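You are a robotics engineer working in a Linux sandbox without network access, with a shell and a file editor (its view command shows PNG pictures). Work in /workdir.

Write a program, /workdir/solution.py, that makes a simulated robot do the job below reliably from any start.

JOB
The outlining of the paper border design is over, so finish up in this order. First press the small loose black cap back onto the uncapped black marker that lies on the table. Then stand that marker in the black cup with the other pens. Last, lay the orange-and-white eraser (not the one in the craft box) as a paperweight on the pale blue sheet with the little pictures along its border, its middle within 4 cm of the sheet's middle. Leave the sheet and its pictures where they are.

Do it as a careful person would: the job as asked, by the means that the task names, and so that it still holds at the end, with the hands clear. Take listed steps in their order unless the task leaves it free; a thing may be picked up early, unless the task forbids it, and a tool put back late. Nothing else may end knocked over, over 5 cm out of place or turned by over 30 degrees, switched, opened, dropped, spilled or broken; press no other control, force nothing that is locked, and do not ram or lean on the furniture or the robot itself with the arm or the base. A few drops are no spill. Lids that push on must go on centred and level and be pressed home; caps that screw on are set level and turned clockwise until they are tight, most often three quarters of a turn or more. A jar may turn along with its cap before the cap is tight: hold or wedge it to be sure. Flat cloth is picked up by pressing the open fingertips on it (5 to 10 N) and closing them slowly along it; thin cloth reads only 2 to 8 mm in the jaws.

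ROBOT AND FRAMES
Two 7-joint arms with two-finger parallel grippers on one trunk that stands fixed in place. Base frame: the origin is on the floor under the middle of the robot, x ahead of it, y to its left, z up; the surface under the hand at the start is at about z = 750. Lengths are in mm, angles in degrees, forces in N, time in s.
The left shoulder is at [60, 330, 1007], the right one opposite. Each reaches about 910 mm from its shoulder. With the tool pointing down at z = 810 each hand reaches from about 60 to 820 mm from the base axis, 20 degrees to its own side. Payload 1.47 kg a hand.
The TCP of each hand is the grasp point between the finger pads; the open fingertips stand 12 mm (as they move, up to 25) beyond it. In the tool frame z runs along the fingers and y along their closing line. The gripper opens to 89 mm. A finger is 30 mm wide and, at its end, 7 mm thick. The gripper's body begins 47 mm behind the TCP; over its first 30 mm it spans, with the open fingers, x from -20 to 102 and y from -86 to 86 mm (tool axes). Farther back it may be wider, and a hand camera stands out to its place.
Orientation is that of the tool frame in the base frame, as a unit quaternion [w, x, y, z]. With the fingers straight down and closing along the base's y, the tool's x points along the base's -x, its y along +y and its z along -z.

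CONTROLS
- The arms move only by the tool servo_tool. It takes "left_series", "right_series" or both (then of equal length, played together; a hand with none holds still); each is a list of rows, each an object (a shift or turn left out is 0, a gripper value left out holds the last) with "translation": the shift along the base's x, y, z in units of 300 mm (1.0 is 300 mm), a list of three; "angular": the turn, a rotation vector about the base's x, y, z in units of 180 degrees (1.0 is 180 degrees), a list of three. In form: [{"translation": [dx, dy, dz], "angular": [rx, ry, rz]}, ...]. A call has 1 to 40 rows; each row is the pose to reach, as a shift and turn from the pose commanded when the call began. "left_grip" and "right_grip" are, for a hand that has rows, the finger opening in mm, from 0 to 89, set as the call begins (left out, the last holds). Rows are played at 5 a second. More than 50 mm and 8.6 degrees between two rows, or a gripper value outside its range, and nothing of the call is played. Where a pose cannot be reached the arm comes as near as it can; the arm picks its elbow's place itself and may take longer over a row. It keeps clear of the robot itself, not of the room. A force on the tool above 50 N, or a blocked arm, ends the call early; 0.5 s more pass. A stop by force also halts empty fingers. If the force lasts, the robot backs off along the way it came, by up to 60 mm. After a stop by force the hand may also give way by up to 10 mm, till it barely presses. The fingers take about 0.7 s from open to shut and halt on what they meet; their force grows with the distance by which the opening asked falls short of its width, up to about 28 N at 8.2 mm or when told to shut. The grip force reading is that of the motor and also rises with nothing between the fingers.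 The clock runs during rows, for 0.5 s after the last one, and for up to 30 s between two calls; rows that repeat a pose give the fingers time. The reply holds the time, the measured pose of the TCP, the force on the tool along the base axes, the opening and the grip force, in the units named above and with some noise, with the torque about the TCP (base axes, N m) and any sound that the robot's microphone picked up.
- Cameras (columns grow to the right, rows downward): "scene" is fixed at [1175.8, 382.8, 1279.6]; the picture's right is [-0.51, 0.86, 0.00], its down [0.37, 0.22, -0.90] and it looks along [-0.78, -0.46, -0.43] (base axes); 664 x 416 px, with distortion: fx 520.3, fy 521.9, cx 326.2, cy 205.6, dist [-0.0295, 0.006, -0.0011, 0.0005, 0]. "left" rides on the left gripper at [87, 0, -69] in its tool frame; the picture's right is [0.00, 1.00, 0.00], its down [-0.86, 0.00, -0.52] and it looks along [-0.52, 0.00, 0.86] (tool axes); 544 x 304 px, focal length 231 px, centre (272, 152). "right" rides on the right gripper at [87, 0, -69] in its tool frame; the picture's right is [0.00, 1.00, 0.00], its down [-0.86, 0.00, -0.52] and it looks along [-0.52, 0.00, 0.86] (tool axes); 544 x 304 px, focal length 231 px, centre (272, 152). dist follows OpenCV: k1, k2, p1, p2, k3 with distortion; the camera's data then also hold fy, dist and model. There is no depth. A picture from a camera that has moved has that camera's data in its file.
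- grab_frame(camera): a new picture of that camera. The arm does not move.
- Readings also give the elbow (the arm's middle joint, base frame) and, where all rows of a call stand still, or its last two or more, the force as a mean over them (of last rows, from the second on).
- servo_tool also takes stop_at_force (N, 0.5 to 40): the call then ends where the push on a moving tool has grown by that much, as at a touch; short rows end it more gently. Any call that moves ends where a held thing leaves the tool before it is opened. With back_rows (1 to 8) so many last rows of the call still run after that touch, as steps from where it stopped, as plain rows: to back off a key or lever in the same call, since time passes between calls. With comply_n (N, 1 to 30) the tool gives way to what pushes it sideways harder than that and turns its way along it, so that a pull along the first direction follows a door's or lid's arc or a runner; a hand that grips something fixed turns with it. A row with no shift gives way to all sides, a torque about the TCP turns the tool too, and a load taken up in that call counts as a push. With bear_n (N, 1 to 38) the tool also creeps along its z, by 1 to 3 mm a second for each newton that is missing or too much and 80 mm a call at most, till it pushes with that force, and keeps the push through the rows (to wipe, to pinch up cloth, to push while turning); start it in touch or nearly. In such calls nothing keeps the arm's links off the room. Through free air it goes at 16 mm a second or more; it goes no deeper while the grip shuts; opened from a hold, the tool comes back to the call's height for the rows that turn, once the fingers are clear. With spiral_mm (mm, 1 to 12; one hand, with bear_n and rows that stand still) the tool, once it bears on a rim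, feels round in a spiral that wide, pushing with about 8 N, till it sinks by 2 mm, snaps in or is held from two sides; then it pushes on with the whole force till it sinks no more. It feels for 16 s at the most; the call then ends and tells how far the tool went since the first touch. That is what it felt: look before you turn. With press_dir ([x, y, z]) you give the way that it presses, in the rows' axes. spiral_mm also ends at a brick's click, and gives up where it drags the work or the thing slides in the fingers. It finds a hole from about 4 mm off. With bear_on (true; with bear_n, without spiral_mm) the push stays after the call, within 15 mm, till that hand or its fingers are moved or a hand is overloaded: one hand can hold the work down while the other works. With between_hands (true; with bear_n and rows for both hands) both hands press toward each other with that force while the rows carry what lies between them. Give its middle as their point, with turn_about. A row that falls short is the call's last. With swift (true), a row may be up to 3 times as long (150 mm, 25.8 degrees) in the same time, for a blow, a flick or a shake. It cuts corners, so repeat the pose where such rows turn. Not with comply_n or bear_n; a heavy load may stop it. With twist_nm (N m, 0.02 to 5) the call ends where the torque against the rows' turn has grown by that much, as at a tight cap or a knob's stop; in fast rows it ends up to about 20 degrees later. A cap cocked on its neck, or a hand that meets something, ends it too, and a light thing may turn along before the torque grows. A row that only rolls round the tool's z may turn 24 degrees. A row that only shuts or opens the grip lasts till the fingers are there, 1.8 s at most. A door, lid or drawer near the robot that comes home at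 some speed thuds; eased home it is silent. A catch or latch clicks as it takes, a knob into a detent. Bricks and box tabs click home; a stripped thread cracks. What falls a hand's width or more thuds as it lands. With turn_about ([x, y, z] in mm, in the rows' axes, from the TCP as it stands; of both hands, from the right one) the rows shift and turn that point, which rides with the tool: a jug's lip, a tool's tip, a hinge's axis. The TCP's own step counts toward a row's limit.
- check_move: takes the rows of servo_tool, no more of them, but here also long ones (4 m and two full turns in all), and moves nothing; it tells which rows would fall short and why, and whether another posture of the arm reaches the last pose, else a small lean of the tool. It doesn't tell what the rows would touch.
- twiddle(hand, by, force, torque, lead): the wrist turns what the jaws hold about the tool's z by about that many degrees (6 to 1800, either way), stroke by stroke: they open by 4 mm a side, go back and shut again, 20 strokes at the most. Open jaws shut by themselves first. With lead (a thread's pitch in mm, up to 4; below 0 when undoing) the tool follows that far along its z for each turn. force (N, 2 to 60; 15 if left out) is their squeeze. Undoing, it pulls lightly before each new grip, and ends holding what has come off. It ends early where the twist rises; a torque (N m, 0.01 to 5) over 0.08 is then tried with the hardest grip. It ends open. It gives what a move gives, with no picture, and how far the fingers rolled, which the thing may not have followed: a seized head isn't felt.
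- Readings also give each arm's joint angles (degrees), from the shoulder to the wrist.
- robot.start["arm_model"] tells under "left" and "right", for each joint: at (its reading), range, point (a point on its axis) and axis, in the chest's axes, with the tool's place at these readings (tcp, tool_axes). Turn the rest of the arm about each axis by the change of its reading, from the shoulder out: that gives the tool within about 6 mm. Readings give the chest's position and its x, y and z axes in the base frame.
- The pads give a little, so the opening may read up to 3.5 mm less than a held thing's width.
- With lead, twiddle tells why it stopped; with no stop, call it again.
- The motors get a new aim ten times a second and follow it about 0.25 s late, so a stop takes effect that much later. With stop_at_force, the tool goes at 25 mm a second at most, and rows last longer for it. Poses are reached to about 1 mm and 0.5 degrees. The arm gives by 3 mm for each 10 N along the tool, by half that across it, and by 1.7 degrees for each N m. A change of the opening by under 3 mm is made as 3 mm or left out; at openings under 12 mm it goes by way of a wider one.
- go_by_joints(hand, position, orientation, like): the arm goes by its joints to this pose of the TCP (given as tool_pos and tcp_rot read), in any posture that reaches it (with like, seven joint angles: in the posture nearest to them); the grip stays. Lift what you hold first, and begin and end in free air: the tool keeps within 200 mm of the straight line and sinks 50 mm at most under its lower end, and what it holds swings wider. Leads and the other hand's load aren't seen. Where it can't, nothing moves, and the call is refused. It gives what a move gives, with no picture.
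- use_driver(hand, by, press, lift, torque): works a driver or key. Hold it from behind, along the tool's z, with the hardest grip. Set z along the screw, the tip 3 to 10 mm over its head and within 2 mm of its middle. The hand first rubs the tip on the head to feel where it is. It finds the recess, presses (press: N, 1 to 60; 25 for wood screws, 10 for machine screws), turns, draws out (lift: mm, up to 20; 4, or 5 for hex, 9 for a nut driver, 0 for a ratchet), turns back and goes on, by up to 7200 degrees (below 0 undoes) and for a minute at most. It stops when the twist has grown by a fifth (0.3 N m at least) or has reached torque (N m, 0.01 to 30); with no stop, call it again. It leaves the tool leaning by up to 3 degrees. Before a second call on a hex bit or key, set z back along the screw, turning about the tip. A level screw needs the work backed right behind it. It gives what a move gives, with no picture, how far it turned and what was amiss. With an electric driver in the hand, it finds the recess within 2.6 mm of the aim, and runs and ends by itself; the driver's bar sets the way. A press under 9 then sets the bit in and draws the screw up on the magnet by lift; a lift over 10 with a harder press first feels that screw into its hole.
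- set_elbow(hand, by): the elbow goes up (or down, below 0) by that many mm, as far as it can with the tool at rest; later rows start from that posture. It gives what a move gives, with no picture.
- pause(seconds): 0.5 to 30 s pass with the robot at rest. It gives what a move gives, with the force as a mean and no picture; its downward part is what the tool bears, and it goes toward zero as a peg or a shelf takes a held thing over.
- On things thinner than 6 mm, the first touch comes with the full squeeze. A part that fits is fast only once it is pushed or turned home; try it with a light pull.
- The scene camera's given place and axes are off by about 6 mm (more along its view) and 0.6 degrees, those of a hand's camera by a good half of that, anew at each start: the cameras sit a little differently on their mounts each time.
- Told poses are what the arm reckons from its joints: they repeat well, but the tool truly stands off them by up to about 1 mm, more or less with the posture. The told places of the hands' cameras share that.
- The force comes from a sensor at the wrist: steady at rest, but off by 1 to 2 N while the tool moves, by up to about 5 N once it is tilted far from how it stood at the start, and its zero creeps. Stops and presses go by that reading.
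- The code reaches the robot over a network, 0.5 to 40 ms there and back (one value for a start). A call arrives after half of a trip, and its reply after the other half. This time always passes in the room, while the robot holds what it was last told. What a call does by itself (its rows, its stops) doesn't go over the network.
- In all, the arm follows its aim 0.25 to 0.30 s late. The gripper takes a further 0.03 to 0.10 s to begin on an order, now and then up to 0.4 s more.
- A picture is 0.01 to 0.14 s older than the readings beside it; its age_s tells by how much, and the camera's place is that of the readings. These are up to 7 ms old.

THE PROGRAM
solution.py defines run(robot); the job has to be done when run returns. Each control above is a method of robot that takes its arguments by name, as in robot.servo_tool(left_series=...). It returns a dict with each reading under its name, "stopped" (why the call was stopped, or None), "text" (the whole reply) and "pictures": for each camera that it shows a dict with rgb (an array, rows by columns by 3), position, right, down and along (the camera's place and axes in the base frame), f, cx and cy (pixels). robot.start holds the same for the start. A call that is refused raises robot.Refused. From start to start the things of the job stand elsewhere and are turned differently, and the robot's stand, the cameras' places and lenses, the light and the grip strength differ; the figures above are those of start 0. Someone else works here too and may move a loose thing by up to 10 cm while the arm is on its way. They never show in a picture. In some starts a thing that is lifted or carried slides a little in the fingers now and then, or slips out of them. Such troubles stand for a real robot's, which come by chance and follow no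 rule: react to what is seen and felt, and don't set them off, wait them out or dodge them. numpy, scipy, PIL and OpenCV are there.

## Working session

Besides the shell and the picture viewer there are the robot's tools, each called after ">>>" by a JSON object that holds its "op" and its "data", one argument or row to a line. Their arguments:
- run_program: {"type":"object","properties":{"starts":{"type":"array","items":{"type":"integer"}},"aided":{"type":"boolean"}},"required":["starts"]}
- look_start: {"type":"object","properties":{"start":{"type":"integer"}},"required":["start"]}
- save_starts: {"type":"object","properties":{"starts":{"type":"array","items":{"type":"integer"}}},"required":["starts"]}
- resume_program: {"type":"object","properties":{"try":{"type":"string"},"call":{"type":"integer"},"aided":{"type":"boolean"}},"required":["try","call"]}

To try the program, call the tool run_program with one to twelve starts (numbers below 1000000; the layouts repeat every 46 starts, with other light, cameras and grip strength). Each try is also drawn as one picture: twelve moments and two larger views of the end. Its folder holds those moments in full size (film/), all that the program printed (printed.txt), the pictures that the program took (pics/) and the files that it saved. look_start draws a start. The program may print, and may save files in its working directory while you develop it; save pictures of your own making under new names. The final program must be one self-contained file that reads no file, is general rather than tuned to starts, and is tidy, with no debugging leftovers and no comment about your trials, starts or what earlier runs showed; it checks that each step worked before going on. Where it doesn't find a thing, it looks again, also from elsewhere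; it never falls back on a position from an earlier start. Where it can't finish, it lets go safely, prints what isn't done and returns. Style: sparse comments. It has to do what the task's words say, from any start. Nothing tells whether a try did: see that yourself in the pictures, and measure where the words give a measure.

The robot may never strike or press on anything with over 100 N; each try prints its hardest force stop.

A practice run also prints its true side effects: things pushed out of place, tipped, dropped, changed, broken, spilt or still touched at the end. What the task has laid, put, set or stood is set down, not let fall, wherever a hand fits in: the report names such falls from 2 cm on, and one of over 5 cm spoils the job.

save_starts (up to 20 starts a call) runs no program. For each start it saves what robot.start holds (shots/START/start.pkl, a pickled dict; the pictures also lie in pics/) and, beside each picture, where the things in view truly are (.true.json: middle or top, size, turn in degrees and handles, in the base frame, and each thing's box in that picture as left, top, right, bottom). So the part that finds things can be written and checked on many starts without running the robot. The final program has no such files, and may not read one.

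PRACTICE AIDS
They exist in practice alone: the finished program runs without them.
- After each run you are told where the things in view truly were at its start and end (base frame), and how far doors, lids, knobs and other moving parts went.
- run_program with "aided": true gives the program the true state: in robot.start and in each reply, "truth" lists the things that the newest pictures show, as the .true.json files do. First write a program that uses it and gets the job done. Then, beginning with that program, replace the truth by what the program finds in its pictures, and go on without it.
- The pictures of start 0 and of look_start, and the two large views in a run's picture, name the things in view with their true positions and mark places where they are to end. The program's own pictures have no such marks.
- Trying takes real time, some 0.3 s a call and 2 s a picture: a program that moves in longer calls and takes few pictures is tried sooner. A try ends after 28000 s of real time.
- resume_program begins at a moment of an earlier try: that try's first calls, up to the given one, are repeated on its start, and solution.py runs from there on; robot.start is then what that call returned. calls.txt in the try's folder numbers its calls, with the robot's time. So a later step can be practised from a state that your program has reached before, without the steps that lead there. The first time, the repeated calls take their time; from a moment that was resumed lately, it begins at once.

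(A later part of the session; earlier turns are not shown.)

View /workdir/runs/043_start6000/film.png

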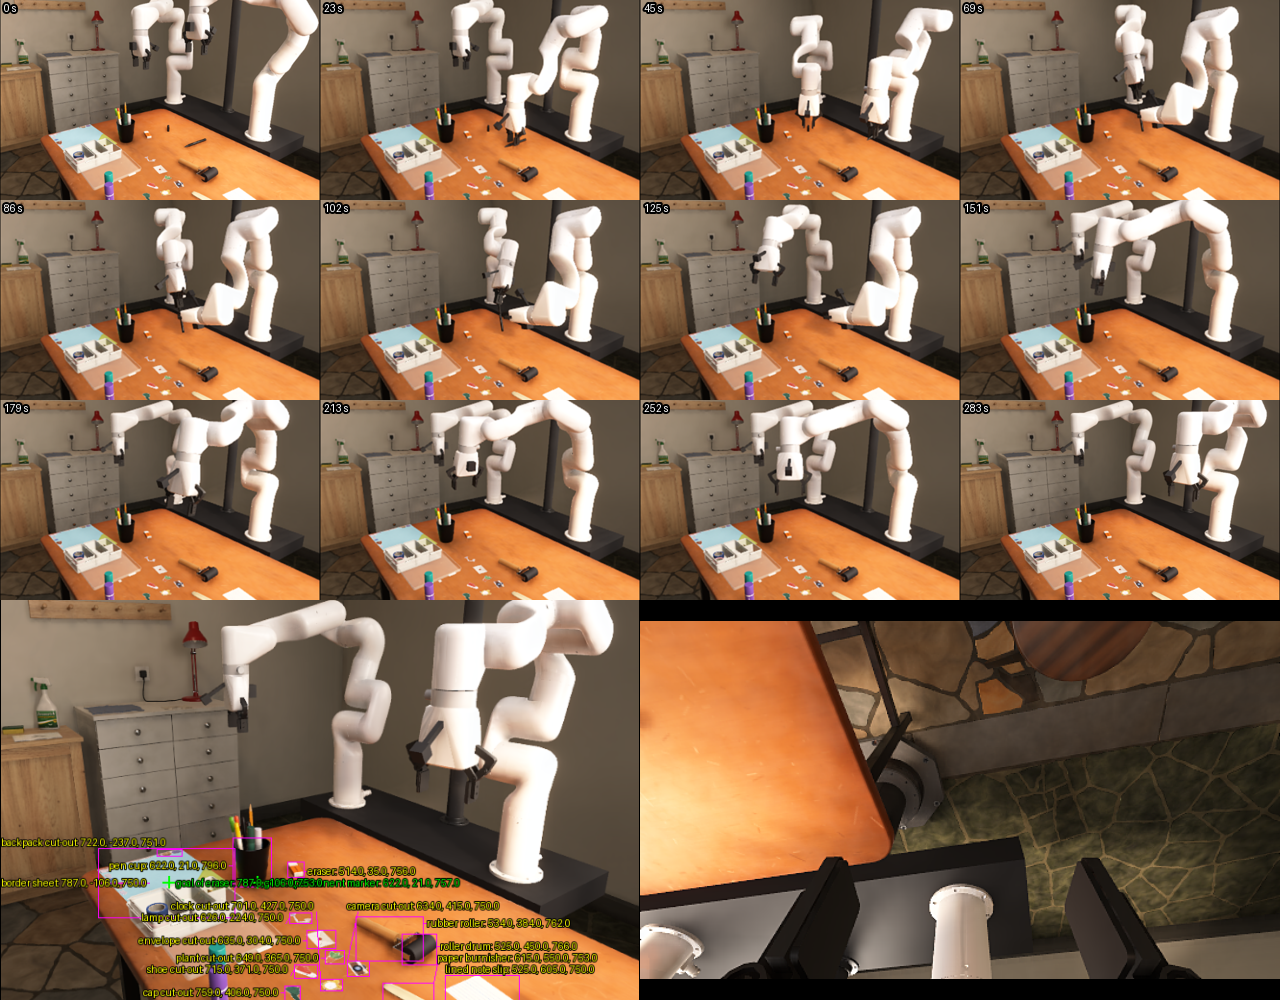

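```bash
cd /workdir && ls runs/043_start6000 runs/043_start6000/pics | head -150 && cat runs/043_start6000/printed.txt && grep -n "def " dev/main.py
```

```text
runs/043_start6000:
calls.txt
film
film.png
pics
printed.txt
solution.py

runs/043_start6000/pics:
000_left.json
000_left.png
000_right.json
000_right.png
000_scene.json
000_scene.png
006_left.json
006_left.png
009_left.json
009_left.png
015_left.json
015_left.png
026_right.json
026_right.png
029_right.json
029_right.png
034_right.json
034_right.png
044_left.json
044_left.png
045_right.json
045_right.png
048_left.json
048_left.png
050_left.json
050_left.png
078_left.json
078_left.png
079_right.json
079_right.png
092_right.json
092_right.png
096_right.json
096_right.png
107_right.json
107_right.png
110_right.json
110_right.png
115_left.json
115_left.png
121_left.json
121_left.png
124_left.json
124_left.png
129_left.json
129_left.png
132_left.json
132_left.png
136_left.json
136_left.png
140_left.json
140_left.png
144_left.json
144_left.png
147_left.json
147_left.png
150_left.json
150_left.png
154_left.json
154_left.png
157_left.json
157_left.png
160_left.json
160_left.png
164_left.json
164_left.png
167_left.json
167_left.png
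171_left.json
171_left.png
174_left.json
174_left.png
177_left.json
177_left.png
181_left.json
181_left.png
184_left.json
184_left.png
188_left.json
188_left.png
192_left.json
192_left.png
195_left.json
195_left.png
199_left.json
199_left.png
202_left.json
202_left.png
206_left.json
206_left.png
209_left.json
209_left.png
212_left.json
212_left.png
215_left.json
215_left.png
219_left.json
219_left.png
223_left.json
223_left.png
226_left.json
226_left.png
229_left.json
229_left.png
233_left.json
233_left.png
236_left.json
236_left.png
239_left.json
239_left.png
242_left.json
242_left.png
Trying again: the marker is not in the cup.
Stopping: the marker is nowhere to be seen.
Not done: stand the marker in the cup; lay the eraser on the sheet.
32:    def __init__(self, thing):
43:def shift(x=0.0, y=0.0, z=0.0):
49:def spin(vector):
55:def carry(pose, points):
59:def turn_of(pose):
63:def bearing(vector):
67:def wrap(angle):
71:def apart(a, b):
75:def close(a, b, distance, angle):
79:def ramp(value, low, high):
83:def tool(heading, tilt=0.0):
88:def lean_and_heading(pose):
94:def squared(grip):
99:def box(xs, ys, zs):
103:def lathe(*profile):
111:def finger_end(opening):
115:def plate(half, ys, end, radius=3.3):
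121:def fingers(opening):
130:def linkage(opening):
136:def gripper_balls(opening):
146:def gap_between(balls, others):
150:def pad_middle(tilt, height, opening):
159:def border(length, width, z, inset, outset, counts):
170:def rings(inset, outset, *profile):
175:def black_contrast(inside, outside):
179:def eraser_contrast(inside, outside):
186:def paper_contrast(inside, outside):
206:    def resting(self, x, y, yaw):
209:    def balls(self):
215:def eraser_shape(width, thickness, least_match):
251:    def place(self):
260:    def __init__(self, picture, camera):
272:    def project(self, points):
277:    def sample(image, pixels):
282:    def at(self, image, points):
285:    def without(self, parts, pose, grow=2):
292:    def outline(self, parts, pose):
319:    def edges(self, pixels, normals, reach, image):
339:def fit(views, parts, start, freedom, image='warmth', reaches=REACHES, pivot=0.0):
341:    def pose_at(x):
372:def fit_resting(view, thing):
383:def fit_held(views, thing, pivot, least=0.6):
398:def likely_places(view, shape):
418:def contrast(view, shape, places, yaw):
427:def eraser_colours(view, thing):
429:    def patch(xs, ys):
445:def detect(view, shapes, expected=None):
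470:def free_spot(view, cup):
484:    def __init__(self, robot):
488:    def servo(self, **order):
494:    def note(self, readings):
505:    def __init__(self, link, side):
515:    def pose(self):
522:    def opening(self):
526:    def joints(self):
530:    def force(self):
535:    def held(self):
538:    def calibrate(self, picture):
548:    def azimuth(self, place):
551:    def twist(self, pose):
555:    def forearm(self, pose):
569:    def stretch(self, pose):
575:    def balls(self, pose, opening, load=None):
587:    def path(self, waypoints, step=36.0, turn=6.5):
607:    def rows(origin, poses):
618:    def reaches(self, poses):
626:    def follow(self, poses, grip=None, **options):
638:    def go(self, *waypoints, grip=None):
643:    def centre_elbow(self):
654:    def feel(self, *waypoints, force=3.0, step=5.0):
658:    def nudge(self, offset):
661:    def set_jaws(self, opening):
674:    def opening(self):
678:    def hover(self):
682:def sagging(load, pose, drop):
691:def grasps(hand, thing):
724:    def __init__(self, robot):
733:    def other(self, hand):
738:    def view_of(self, hand, picture):
747:    def look(self, hand):
750:    def spot(self, view, name):
763:    def recheck_cup(self, view):
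768:    def survey(self):
777:    def look_at(self, hand, target, distance, turn=0):
790:    def locate(self, hand, name):
792:        def search(place, distance, turn):
796:        def leads(turn):
817:    def posts(self, spare=None):
831:    def distance_to(posts, balls):
836:    def hidden(self, eye, target):
843:    def clearance(self, hand, pose, opening, load, posts):
849:    def strain(self, hand, poses, opening, load=None, spare=None):
867:    def distrust(self, pose, distance=15):
870:    def room_gauge(self, hand, opening):
875:        def room(pose):
882:    def routes(self, hand, goal, opening, margin):
887:        def passable(poses):
894:        def exits(pose, level):
912:    def travel(self, hand, goal, opening=None, then=(), alone=True):
929:    def make_way(self, hand, poses):
936:    def park(self, hand, needed=None):
954:    def table_room(self, places):
961:    def choose_grasps(self, hand, thing, extra_cost):
971:    def pick(self, hand, name, extra_cost):
998:    def take(self, hand, thing, grasp):
1021:    def placements(self, hand, load, goals, margin=np.inf):
1036:    def put_down(self, hand, goals, load=None):
1060:    def free_places(self, shape):
1071:    def fetch(self, name, users, goals=None):
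1075:        def cost_of_placing(hand, thing, grasp, places):
1082:        def cost_of_use(hand, thing, grasp):
1085:        def cost_of_moving(hand, thing, grasp):
1088:        def ranked(hands, thing, extra_cost):
1106:    def sweeps(self, thing, length=100):
1129:    def sweep(self, thing):
1142:    def let_go(self, hand):
1157:    def facing(marker, x):
1161:    def cap_ahead(self, marker, gap):
1165:    def capping_strain(self, marker):
1176:    def meeting_places(self):
1194:    def meet(self):
1206:    def measure_marker(self):
1226:    def line_up(self, marker):
1246:    def push(self, direction, limit, stroke):
1263:    def ease(self, direction, rest):
1271:    def put_cap_on(self, marker):
1289:    def press_home(self, marker):
1296:    def hand_over(self, marker):
1324:    def cap_marker(self):
1346:    def hanging(self, place, height, turn, lean):
1351:    def hang_over(self, place, by_camera=False):
1364:    def check_hanging(self):
1378:    def stand_in_cup(self):
1401:    def marker_in_cup(self):
1412:    def put_marker_away(self):
1423:    def on_sheet(self, shape):
1430:    def lay_eraser(self):
1442:    def work(self):
1465:    def withdraw(self):
1474:def run(robot):
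```

View /workdir/runs/043_start6000/pics/107_right.png

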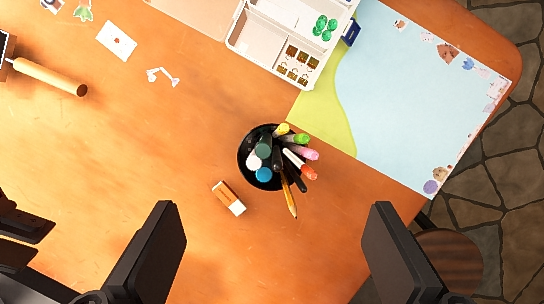

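View /workdir/runs/043_start6000/pics/110_right.png

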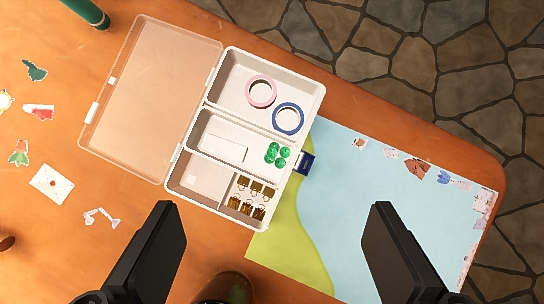

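```bash
cd /workdir && sed -n 1,480p dev/main.py
```

```text
"""Caps the marker, stands it in the pen cup and lays the eraser on the border sheet.

Poses are 4 x 4 matrices in the base frame; mm, degrees, newtons.
"""
from collections import Counter
from contextlib import suppress
from dataclasses import dataclass
from itertools import chain, islice, product
from typing import Callable, NamedTuple

import cv2
import numpy as np
from numpy.linalg import inv, norm
from scipy.spatial.transform import Rotation

X, Y, Z = np.eye(3)
TABLE = 750.0
SHOULDERS = {'left': np.array([60.0, 330.0, 1007.0]), 'right': np.array([60.0, -330.0, 1007.0])}
UPPER_ARM, FOREARM, WRIST_REACH = 298, 351, 638
ARM_BALLS = (0, 0, 46), (0, 66, 38), (65, 55, 38), (140, 0, 52), (220, 0, 48)
LIFT = 65  # above the odds and ends on the table
NEARBY = 130
REACHES = 7, 5, 3, 2, 2  # pixels within which edges are sought, round by round
STIFFNESS = 1.1  # N per mm when the two hands push against each other


class Setback(Exception):
    """A step went wrong; it can be tried again from what is then seen."""


class Slip(Setback):
    def __init__(self, thing):
        super().__init__(f'the {thing.shape.name} slipped out of the fingers')
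        self.thing = thing


class Stuck(Exception):
    """The job cannot be carried on."""


# ---------------------------------------------------------------- geometry

def shift(x=0.0, y=0.0, z=0.0):
    pose = np.eye(4)
    pose[:3, 3] = x, y, z
    return pose


def spin(vector):
    pose = np.eye(4)
    pose[:3, :3] = Rotation.from_rotvec(vector, degrees=True).as_matrix()
    return pose


def carry(pose, points):
    return np.asarray(points, float) @ pose[:3, :3].T + pose[:3, 3]


def turn_of(pose):
    return Rotation.from_matrix(pose[:3, :3]).as_rotvec(degrees=True)


def bearing(vector):
    return np.degrees(np.arctan2(vector[1], vector[0]))


def wrap(angle):
    return (angle + 180) % 360 - 180


def apart(a, b):
    return norm(a[:3, 3] - b[:3, 3]), norm(turn_of(a @ inv(b)))


def close(a, b, distance, angle):
    return bool(np.all(np.less(apart(a, b), (distance, angle))))


def ramp(value, low, high):
    return np.clip((value - low) / (high - low), 0, 1)


def tool(heading, tilt=0.0):
    """Fingers down, the camera's side facing the heading; a positive tilt raises the camera."""
    return spin(heading * Z) @ spin(-tilt * Y) @ np.diag([1.0, -1.0, -1.0, 1.0])


def lean_and_heading(pose):
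    axis = np.cross(-Z, pose[:3, 2])
    lean = axis / (norm(axis) + 1e-12) * np.degrees(np.arctan2(norm(axis), -pose[2, 2]))
    return lean, bearing((spin(-lean) @ pose)[:3, 0])


def squared(grip):
    """The pose of a round thing between flat jaws: centred, its own y along theirs."""
    return shift(grip[0, 3], 0, grip[2, 3]) @ spin(bearing([grip[0, 0], -grip[2, 0]]) * Y)


def box(xs, ys, zs):
    return np.array(list(product(xs, ys, zs)), float)


def lathe(*profile):
    """Points of a round body along x, from (x, radius) pairs."""
    angles = np.radians(np.arange(0, 360, 15))
    return np.array([(x, r * np.cos(a), r * np.sin(a)) for x, r in profile for a in angles])


# ---------------------------------------------------------------- the gripper

def finger_end(opening):
    return np.sqrt(55 ** 2 - (opening / 2 - 9) ** 2) - 30


def plate(half, ys, end, radius=3.3):
    corner = [(half - radius + radius * np.cos(a), end - radius + radius * np.sin(a))
              for a in np.radians([0, 30, 60, 90])]
    return np.array([(side * x, y, z) for x, z in corner + [(half, end - 37)] for side in (1, -1) for y in ys])


def fingers(opening):
    end, parts = finger_end(opening), []
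    for side in (1, -1):
        y = side * (opening / 2 + np.array([0.4, 2.4, 7.3, 12.5]))
        parts += [plate(14.7, y[:2], end - 0.7), plate(15.4, y[1:3], end + 0.6),
                  box((-10, 10), y[2:], (end - 36, end - 13))]
    return parts


def linkage(opening):
    end, half = finger_end(opening), opening / 2
    return [np.vstack([box((-15, 15), (side * (half + 2), side * (half + 22)), [end - 33]),
                       box((-18, 18), (side * 8, side * max(56, half + 42)), [-50])]) for side in (1, -1)]


def gripper_balls(opening):
    """Balls (x, y, z, radius) that enclose the hand; the first four are its fingertips."""
    half, end = opening / 2, finger_end(opening)
    paired = [(8, half + 4, end - 7, 8), (-8, half + 4, end - 7, 8), (0, half + 6, end - 28, 15),
              (0, half + 22, -30, 20), (0, 28, -70, 28), (0, 20, -108, 36)]
    single = [(0, 0, -145, 48), (0, 0, -195, 46), (0, 0, -247, 50), (-40, 0, -99, 26),
              (87, 0, -74, 22), (58, 0, -105, 20)]
    return np.array([(x, side * y, z, r) for x, y, z, r in paired for side in (1, -1)] + single)


def gap_between(balls, others):
    return (norm(balls[:, None, :3] - others[:, :3], axis=2) - balls[:, 3:] - others[:, 3]).min()


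def pad_middle(tilt, height, opening):
    """The middle of the pads at this height above their lowest corner, in the tool frame."""
    sin, cos = np.sin(np.radians(tilt)), np.cos(np.radians(tilt))
    x = -np.sign(sin) * max(0.0, 15 - height / (2 * abs(sin) + 1e-9))
    return np.array([x, 0, finger_end(opening) + (15 * abs(sin) - height + x * sin) / cos])


# ---------------------------------------------------------------- the things

def border(length, width, z, inset, outset, counts):
    """Pairs of points just inside and just outside a level rectangle."""
    pairs = []
    for side in (1, -1):
        pairs += [[(x, side * (width / 2 + d), z) for d in (-inset, outset)]
                  for x in np.linspace(-0.42, 0.42, counts[0]) * length]
        pairs += [[(side * (length / 2 + d), y, z) for d in (-inset, outset)]
                  for y in (np.arange(counts[1]) - (counts[1] - 1) / 2) * width / (counts[1] + 1)]
    return np.array(pairs)


def rings(inset, outset, *profile):
    return np.array([[((r + d) * np.cos(a), (r + d) * np.sin(a), z) for d in (-inset, outset)]
                     for z, r in profile for a in np.radians(np.arange(0, 360, 30))])


def black_contrast(inside, outside):
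    return (ramp(1 - inside / np.maximum(outside, 1), 0.2, 0.5) * ramp(outside, 60, 95)).mean(-1)


def eraser_contrast(inside, outside):
    """The first three pairs span the white end and the sleeve, which differ in blue but not in red."""
    red, _, blue = np.moveaxis(inside[:, :3] - outside[:, :3], -1, 0)
    rim = ramp(norm(inside[:, 3:] - outside[:, 3:], axis=-1), 5, 40).mean(-1)
    return rim * ramp(blue.min(-1), 0, 25) * ramp(np.abs(red.mean(-1)), 45, 20)


def paper_contrast(inside, outside):
    return ramp(inside - outside, 0, 1).mean(-1) * inside.mean(-1)


@dataclass(eq=False)
class Shape:
    name: str
    parts: list  # convex bodies in the shape's own frame
    height: float  # of its middle when it rests on the table
    width: float
    probes: np.ndarray
    yaws: range
    image: str = 'warmth'  # in which it is searched for
    contrast: Callable = black_contrast
    edges: str = 'warmth'  # the image in which its outline is fitted
    upright: bool = False
    grid: float = 3
    least_match: float = 0.6
    least_side: float = 0.0

    def resting(self, x, y, yaw):
        return shift(x, y, TABLE + self.height) @ spin(yaw * Z) @ spin(-90 * Y * self.upright)

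    def balls(self):
        ends = np.vstack(self.parts)[:, 0]
        radius = min(self.width / 2, 12)
        return np.array([(x, 0, 0, radius) for x in np.linspace(ends.min() + radius, ends.max() - radius, 6)])


def eraser_shape(width, thickness, least_match):
    half, top = width / 2, thickness / 2
    pairs = [[(x, y, top), (12 - x / 2, y, top)] for x, y in ((17, half - 5), (24, 0), (17, 5 - half))]
    probes = np.vstack([pairs, border(61, width - 1, top, 3.5, 3.5, (4, 1))])
    return Shape('eraser', [box((-31, 31), (-half, half), (-top, top))], top, width, probes, range(0, 360, 10),
                 'rgb', eraser_contrast, 'rgb', least_match=least_match)


TIP, MOUTH, SEAT, DOME = 66.7, -17.0, 56.5, 73.0
BARREL = lathe((-67, 4), (-65, 5.2), (40, 5.3))
CAP_BODY = lathe((MOUTH, 5.6), (0, 5.6), (13, 5.1), (16.5, 2.5))
BARE = Shape('marker', [BARREL, lathe((40, 4), (48, 4), (57, 2.8), (62, 1)), lathe((62, 1), (TIP, 0.3))],
             5.5, 11, border(128, 11, 0, 4, 5, (9, 1)), range(0, 180, 4))
CAPPED = Shape('marker', [BARREL, CAP_BODY + SEAT * X], 5.8, 11, border(138, 11, 0, 4, 5, (9, 1)), range(0, 180, 4))
STANDING_CAP = Shape('cap', [CAP_BODY], 17, 12.5, rings(4, 4, (-14, 5.6), (12, 5.6)), range(1),
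                     upright=True, grid=2, least_side=0.35)
LYING_CAP = Shape('cap', [CAP_BODY], 6.2, 12.5, border(33, 11, 0, 4, 5, (3, 1)), range(0, 180, 15),
                  grid=2, least_side=0.35)
CUP = Shape('cup', [lathe((-45, 30), (45, 42))], 45, 84, rings(6, 8, (-43, 30), (0, 36), (44, 42)), range(1),
            upright=True, grid=6, least_match=0.42)
ERASER, ERASER_ON_EDGE = eraser_shape(22, 12, 0.58), eraser_shape(12, 22, 0.76)
SHEET = Shape('sheet', [box((-108, 108), (-139.5, 139.5), [0])], 0, 216, border(216, 279, 0, 14, 12, (7, 7)),
              range(0, 180, 5), 'paper', paper_contrast, 'gloom', grid=8, least_match=0.5)
SHAPES = {'marker': (BARE, CAPPED), 'cap': (STANDING_CAP, LYING_CAP), 'cup': (CUP,),
          'eraser': (ERASER, ERASER_ON_EDGE), 'sheet': (SHEET,)}
CUP_WITH_PENS = lathe((-45, 32), (45, 45), (130, 56))
CUP_STEPS = (35, 0, 32), (40, 32, 65), (46, 65, 110), (56, 110, 177)  # radius, from and to what height
CUP_FLOOR = TABLE + 4
PEN_TOPS = TABLE + 177


class Thing(NamedTuple):
    shape: Shape
    pose: np.ndarray

    @property
    def place(self):
        return self.pose[:3, 3]


# ---------------------------------------------------------------- seeing

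class View:
    """One picture, with the place of its camera and a mask of what is open to it."""

    def __init__(self, picture, camera):
        self.rgb = picture['rgb'].astype(np.float32)
        red, green, blue = cv2.split(self.rgb)
        self.warmth = red - 0.5 * blue
        self.gloom = 255 - 0.5 * (green + blue)
        self.value = self.rgb.max(2)
        self.paper = ramp(blue / (red + 1), 0.76, 0.9) * ramp(self.value, 120, 160)
        self.wood = ((red > 125) & (red > blue + 45) & (red > green + 5)).astype(np.float32)
        self.open = np.ones_like(red)
        self.axes, self.eye = camera[:3, :3].T, camera[:3, 3]
        self.f, self.centre = picture['f'], np.array([picture['cx'], picture['cy']]) - 0.5

    def project(self, points):
        local = (points - self.eye) @ self.axes.T
        return self.f * local[..., :2] / np.maximum(local[..., 2:], 5) + self.centre

    @staticmethod
    def sample(image, pixels):
        flat = pixels.reshape(-1, 2).astype(np.float32)
        found = cv2.remap(image, np.resize(flat, (len(flat) // 1000 + 1, 1000, 2)), None, cv2.INTER_LINEAR)
        return found.reshape(-1, *image.shape[2:])[:len(flat)].reshape(pixels.shape[:-1] + image.shape[2:])

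    def at(self, image, points):
        return self.sample(image, self.project(points))

    def without(self, parts, pose, grow=2):
        """The mask of what is open, less these bodies."""
        mask = np.zeros(self.open.shape, np.uint8)
        for part in parts:
            cv2.fillConvexPoly(mask, cv2.convexHull(self.project(carry(pose, part)).round().astype(np.int32)), 1)
        return self.open * (cv2.dilate(mask, np.ones((2 * grow + 1,) * 2, np.uint8)) == 0)

    def outline(self, parts, pose):
        """Points of a body that lie on its outline, and the outline's normals in the picture."""
        hulls = []
        for part in parts:
            pixels = self.project(carry(pose, part))
            order = cv2.convexHull(pixels.astype(np.float32), returnPoints=False)[:, 0]
            sides = np.roll(pixels[order], -1, 0) - pixels[order]
            lengths = norm(sides, axis=1) + 1e-9
            outward = sides[:, ::-1] * [1, -1] / lengths[:, None]
            hulls.append((part[order], lengths, outward, (pixels[order] * outward).sum(1)))
        points, normals = [], []
        for hull in hulls:
            corners, lengths, outward, _ = hull
            ends = np.cumsum(lengths)
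            at = np.arange(0.75, ends[-1], max(1.5, ends[-1] / 300))
            side = np.searchsorted(ends, at)
            rest = ((ends[side] - at) / lengths[side])[:, None]
            found = rest * corners[side] + (1 - rest) * np.roll(corners, -1, 0)[side]
            beside = self.project(carry(pose, found)) + outward[side]
            keep = np.ones(len(found), bool)
            for other in hulls:
                if other is not hull:
                    keep &= (beside @ other[2].T - other[3]).max(1) > 0
            points.append(found[keep])
            normals.append(outward[side][keep])
        return np.vstack(points), np.vstack(normals)

    def edges(self, pixels, normals, reach, image):
        """Distance along each normal to the best edge, and how clear that edge is."""
        steps = np.arange(-reach - 1.5, reach + 1.6, 0.5)
        line = self.sample(getattr(self, image), pixels[:, None] + normals[:, None] * steps[:, None])
        rise = line[:, 4:] - line[:, :-4]
        if image == 'rgb':
            rise = 1.5 * norm(rise, axis=2)
        best = 1 + np.argmax(rise[:, 1:-1] * (1 - 0.3 * np.abs(steps[3:-3]) / reach), axis=1)
        before, peak, after = (rise[np.arange(len(rise)), best + k] for k in (-1, 0, 1))
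        between = np.clip((before - after) / np.minimum(2 * (before - 2 * peak + after), -1e-3), -1, 1)
        return steps[best + 2] + 0.5 * between, ramp(peak, 15, 30)


class Fit(NamedTuple):
    pose: np.ndarray
    seen: float = 0.0  # share of the outline that is in view
    match: float = 0.0  # share of that which lies on an edge
    weakest: float = 0.0  # the same for the worst of its four sides


def fit(views, parts, start, freedom, image='warmth', reaches=REACHES, pivot=0.0):
    """Moves a body, as freely as `freedom` says for its own six axes, until its outline lies on edges."""
    def pose_at(x):
        x = x * freedom
        return start @ shift(*(x[:3] + pivot * X)) @ spin(x[3:]) @ shift(-pivot)

    x = np.zeros(6)
    for reach in reaches:
        pose, nudged = pose_at(x), [pose_at(x + step) for step in 0.01 * np.eye(6)]
        found, total = [], 0
        for view in views:
            points, normals = view.outline(parts, pose)
            pixels = view.project(carry(pose, points))
            shown = view.sample(view.open, pixels + normals) > 0.9
            slopes = [100 * ((view.project(carry(other, points)) - pixels) * normals).sum(1) for other in nudged]
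            found.append(np.column_stack([*slopes, *view.edges(pixels, normals, reach, image), normals])[shown])
            total += len(points)
        found = np.vstack(found)
        if len(found) < 8:
            return Fit(start)
        slope, gap, clear, facing = found[:, :6], found[:, 6], found[:, 7], found[:, 8:] @ [1, 1j]
        miss = 0 * gap
        for _ in range(4):
            weight = clear / (1 + (3 * miss / reach) ** 2) ** 2
            step = np.linalg.solve(slope.T @ (weight[:, None] * slope) + np.eye(6), slope.T @ (weight * gap) - x)
            miss = gap - slope @ step
        x = x + step
    match = clear * np.exp(-(miss / 1.1) ** 2)
    side = np.round((np.angle(facing) - np.angle(np.sum(facing ** 2)) / 2) / (np.pi / 2)) % 4
    weakest = min(match[side == k].sum() / max(np.sum(side == k), 1) for k in range(4))
    return Fit(pose_at(x), len(found) / total, match.mean(), weakest)


def fit_resting(view, thing):
    shape = thing.shape
    freedom = np.array([0, 8, 8, 0, 0, 0] if shape.upright else [8, 8, 0, 0, 0, 8])
    reaches = (16, 10, 5, 3, 2) if shape is SHEET else REACHES
    outlines = [shape.parts]
    if shape.name == 'eraser':  # its sides may be lost in shadow
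        outlines.append([box((-31.2, 31.2), np.array([-1, 1]) * (shape.width / 2 + 0.2), [shape.height])])
    return max((fit([view], parts, thing.pose, freedom, shape.edges, reaches) for parts in outlines),
               key=lambda result: result.match)


def fit_held(views, thing, pivot, least=0.6):
    """Fits a round thing that may have slid or turned between the jaws; None if it cannot be made out."""
    freedom = np.array([5, 0.6, 3, 0, 5, 0.7])
    best = fit(views, thing.shape.parts, thing.pose, freedom, pivot=pivot)
    if close(best.pose, thing.pose, 1.5, 3):
        best = best._replace(match=best.match + 0.2)
    for enough, angles in ((least + 0.15, range(-24, 25, 12)), (least, range(-84, 85, 12))):
        for x, z, angle in product((-20, -12, -6, 0, 6, 12), (-5, 0, 5), angles) if best.match < enough else ():
            start = thing.pose @ shift(pivot, 0, z) @ spin(angle * Y) @ shift(x - pivot)
            other = fit(views, thing.shape.parts, start, freedom, reaches=(10, 6, 3, 2), pivot=pivot)
            if other.match > best.match + 0.1 and other.seen > 0.6 * best.seen:
                best = other
    return best.pose if best.match >= least else None


def likely_places(view, shape):
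    """Places on the table at which the picture could show this shape."""
    span = np.ones((int(np.clip(30 * view.f / (view.eye[2] - TABLE), 9, 61)),) * 2, np.uint8)
    if shape.name == 'eraser':
        likely = (cv2.dilate(view.paper, span) > 0.5) & (view.value > 130) & (view.rgb[..., 0] > view.rgb[..., 2] + 8)
    elif shape is SHEET:
        likely = cv2.dilate(view.paper, span, iterations=3) > 0.5
    elif shape is CUP:
        likely = cv2.erode(view.warmth, span) < 50
    else:
        likely = view.warmth < 0.6 * cv2.morphologyEx(view.warmth, cv2.MORPH_CLOSE, span) - 10
    rows, columns = np.nonzero(likely & ((view.open > 0) | (shape is SHEET)))
    rays = np.column_stack([(np.column_stack([columns, rows]) - view.centre) / view.f, np.ones(len(rows))]) @ view.axes
    depth = (TABLE + shape.height - view.eye[2]) / np.minimum(rays[:, 2], -1e-3)
    places = (view.eye + rays * depth[:, None])[:, :2]
    keep = (np.abs(places - [550, 100]) < [400, 500]).all(1) & (depth < 700)
    cells = np.unique(np.round(places[keep] / shape.grid) @ [1, 1j]) * shape.grid
    return np.column_stack([cells.real, cells.imag, np.full(len(cells), TABLE + shape.height)])


def contrast(view, shape, places, yaw):
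    pixels = view.project(places[:, None, None] + carry(spin(yaw * Z), shape.probes))
    values = view.sample(getattr(view, shape.image), pixels)
    inside, outside = values[:, :, 0], values[:, :, 1]
    hidden = view.sample(view.open, pixels).min(-1) < 0.5
    outside[hidden] = inside[hidden]
    return shape.contrast(inside, outside)


def eraser_colours(view, thing):
    """Whether there is a white end and an orange sleeve, alike in red, and each plain but for glare and shade."""
    def patch(xs, ys):
        points = carry(thing.pose, box(xs, ys, [thing.shape.height])).reshape(len(xs), len(ys), 3)
        colours = np.where(view.at(view.open, points)[..., None] > 0.5, view.at(view.rgb, points), np.nan)
        steps = np.concatenate([norm(np.diff(colours, axis=k), axis=2).ravel() for k in (0, 1)])
        if np.isnan(steps).mean() > 0.6:
            return np.zeros(3), np.inf
        return np.nanmedian(colours, axis=(0, 1)), np.nanpercentile(steps, 90)

    side = thing.shape.width / 2 - 4.5
    end, end_grain = patch((13, 17, 21, 25), np.linspace(-side, side, 4))
    sleeve, sleeve_grain = patch(range(-24, 2, 5), (-side, side))
    slack = max(end[2] - sleeve[2] - 80, 0) / 4
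    return (max(end_grain, sleeve_grain) < 30 + slack and abs(end[0] - sleeve[0]) < 22 + slack
            and sleeve[0] > 130 and end[2] > max(0.8 * end[0], sleeve[2] + 10))


def detect(view, shapes, expected=None):
    """The things of these shapes that the picture shows, best first; those far from the expected one count less."""
    found = []
    for shape in shapes:
        places = likely_places(view, shape)
        if not len(places):
            continue
        scores = np.array([contrast(view, shape, places, yaw) for yaw in shape.yaws])
        best, yaws = scores.max(0), np.array(shape.yaws)[scores.argmax(0)]
        for _ in range(14 if shape is ERASER else 8):
            i = best.argmax()
            if best[i] < 0.12:
                break
            best[norm(places - places[i], axis=1) < 4 * shape.grid] = 0
            for flip in (0,) if shape.upright or shape is SHEET else (0, 180):
                result = fit_resting(view, Thing(shape, shape.resting(*places[i, :2], yaws[i] + flip)))
                thing = Thing(shape, result.pose)
                if (result.seen > 0.6 and result.match > shape.least_match and result.weakest >= shape.least_side
                        and (shape.name != 'eraser' or eraser_colours(view, thing))):
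                    away = norm(thing.place[:2] - expected.place[:2]) if expected else 0
                    doubt = ramp(away, NEARBY, 2 * NEARBY) + (shape is ERASER_ON_EDGE)
                    found.append((result.match * result.seen ** 0.5 - 0.2 * doubt, thing))
    return [thing for _, thing in sorted(found, key=lambda item: -item[0])]


def free_spot(view, cup):
    """Where there is room in the cup, seen from straight above: a little away from the pens near its middle."""
    offsets = box(np.arange(-30, 31), np.arange(-30, 31), [0])
    light = ramp(view.at(view.value, cup.place + 85 * Z + offsets), 70, 130).reshape(61, 61).astype(np.float32)
    tops = cv2.morphologyEx(light, cv2.MORPH_OPEN, cv2.getStructuringElement(cv2.MORPH_ELLIPSE, (11, 11))).ravel()
    crowd = (tops * (norm(offsets, axis=1) < 28)) @ offsets
    return cup.place - 6 * crowd / max(norm(crowd), 1000)


# ---------------------------------------------------------------- the robot
```

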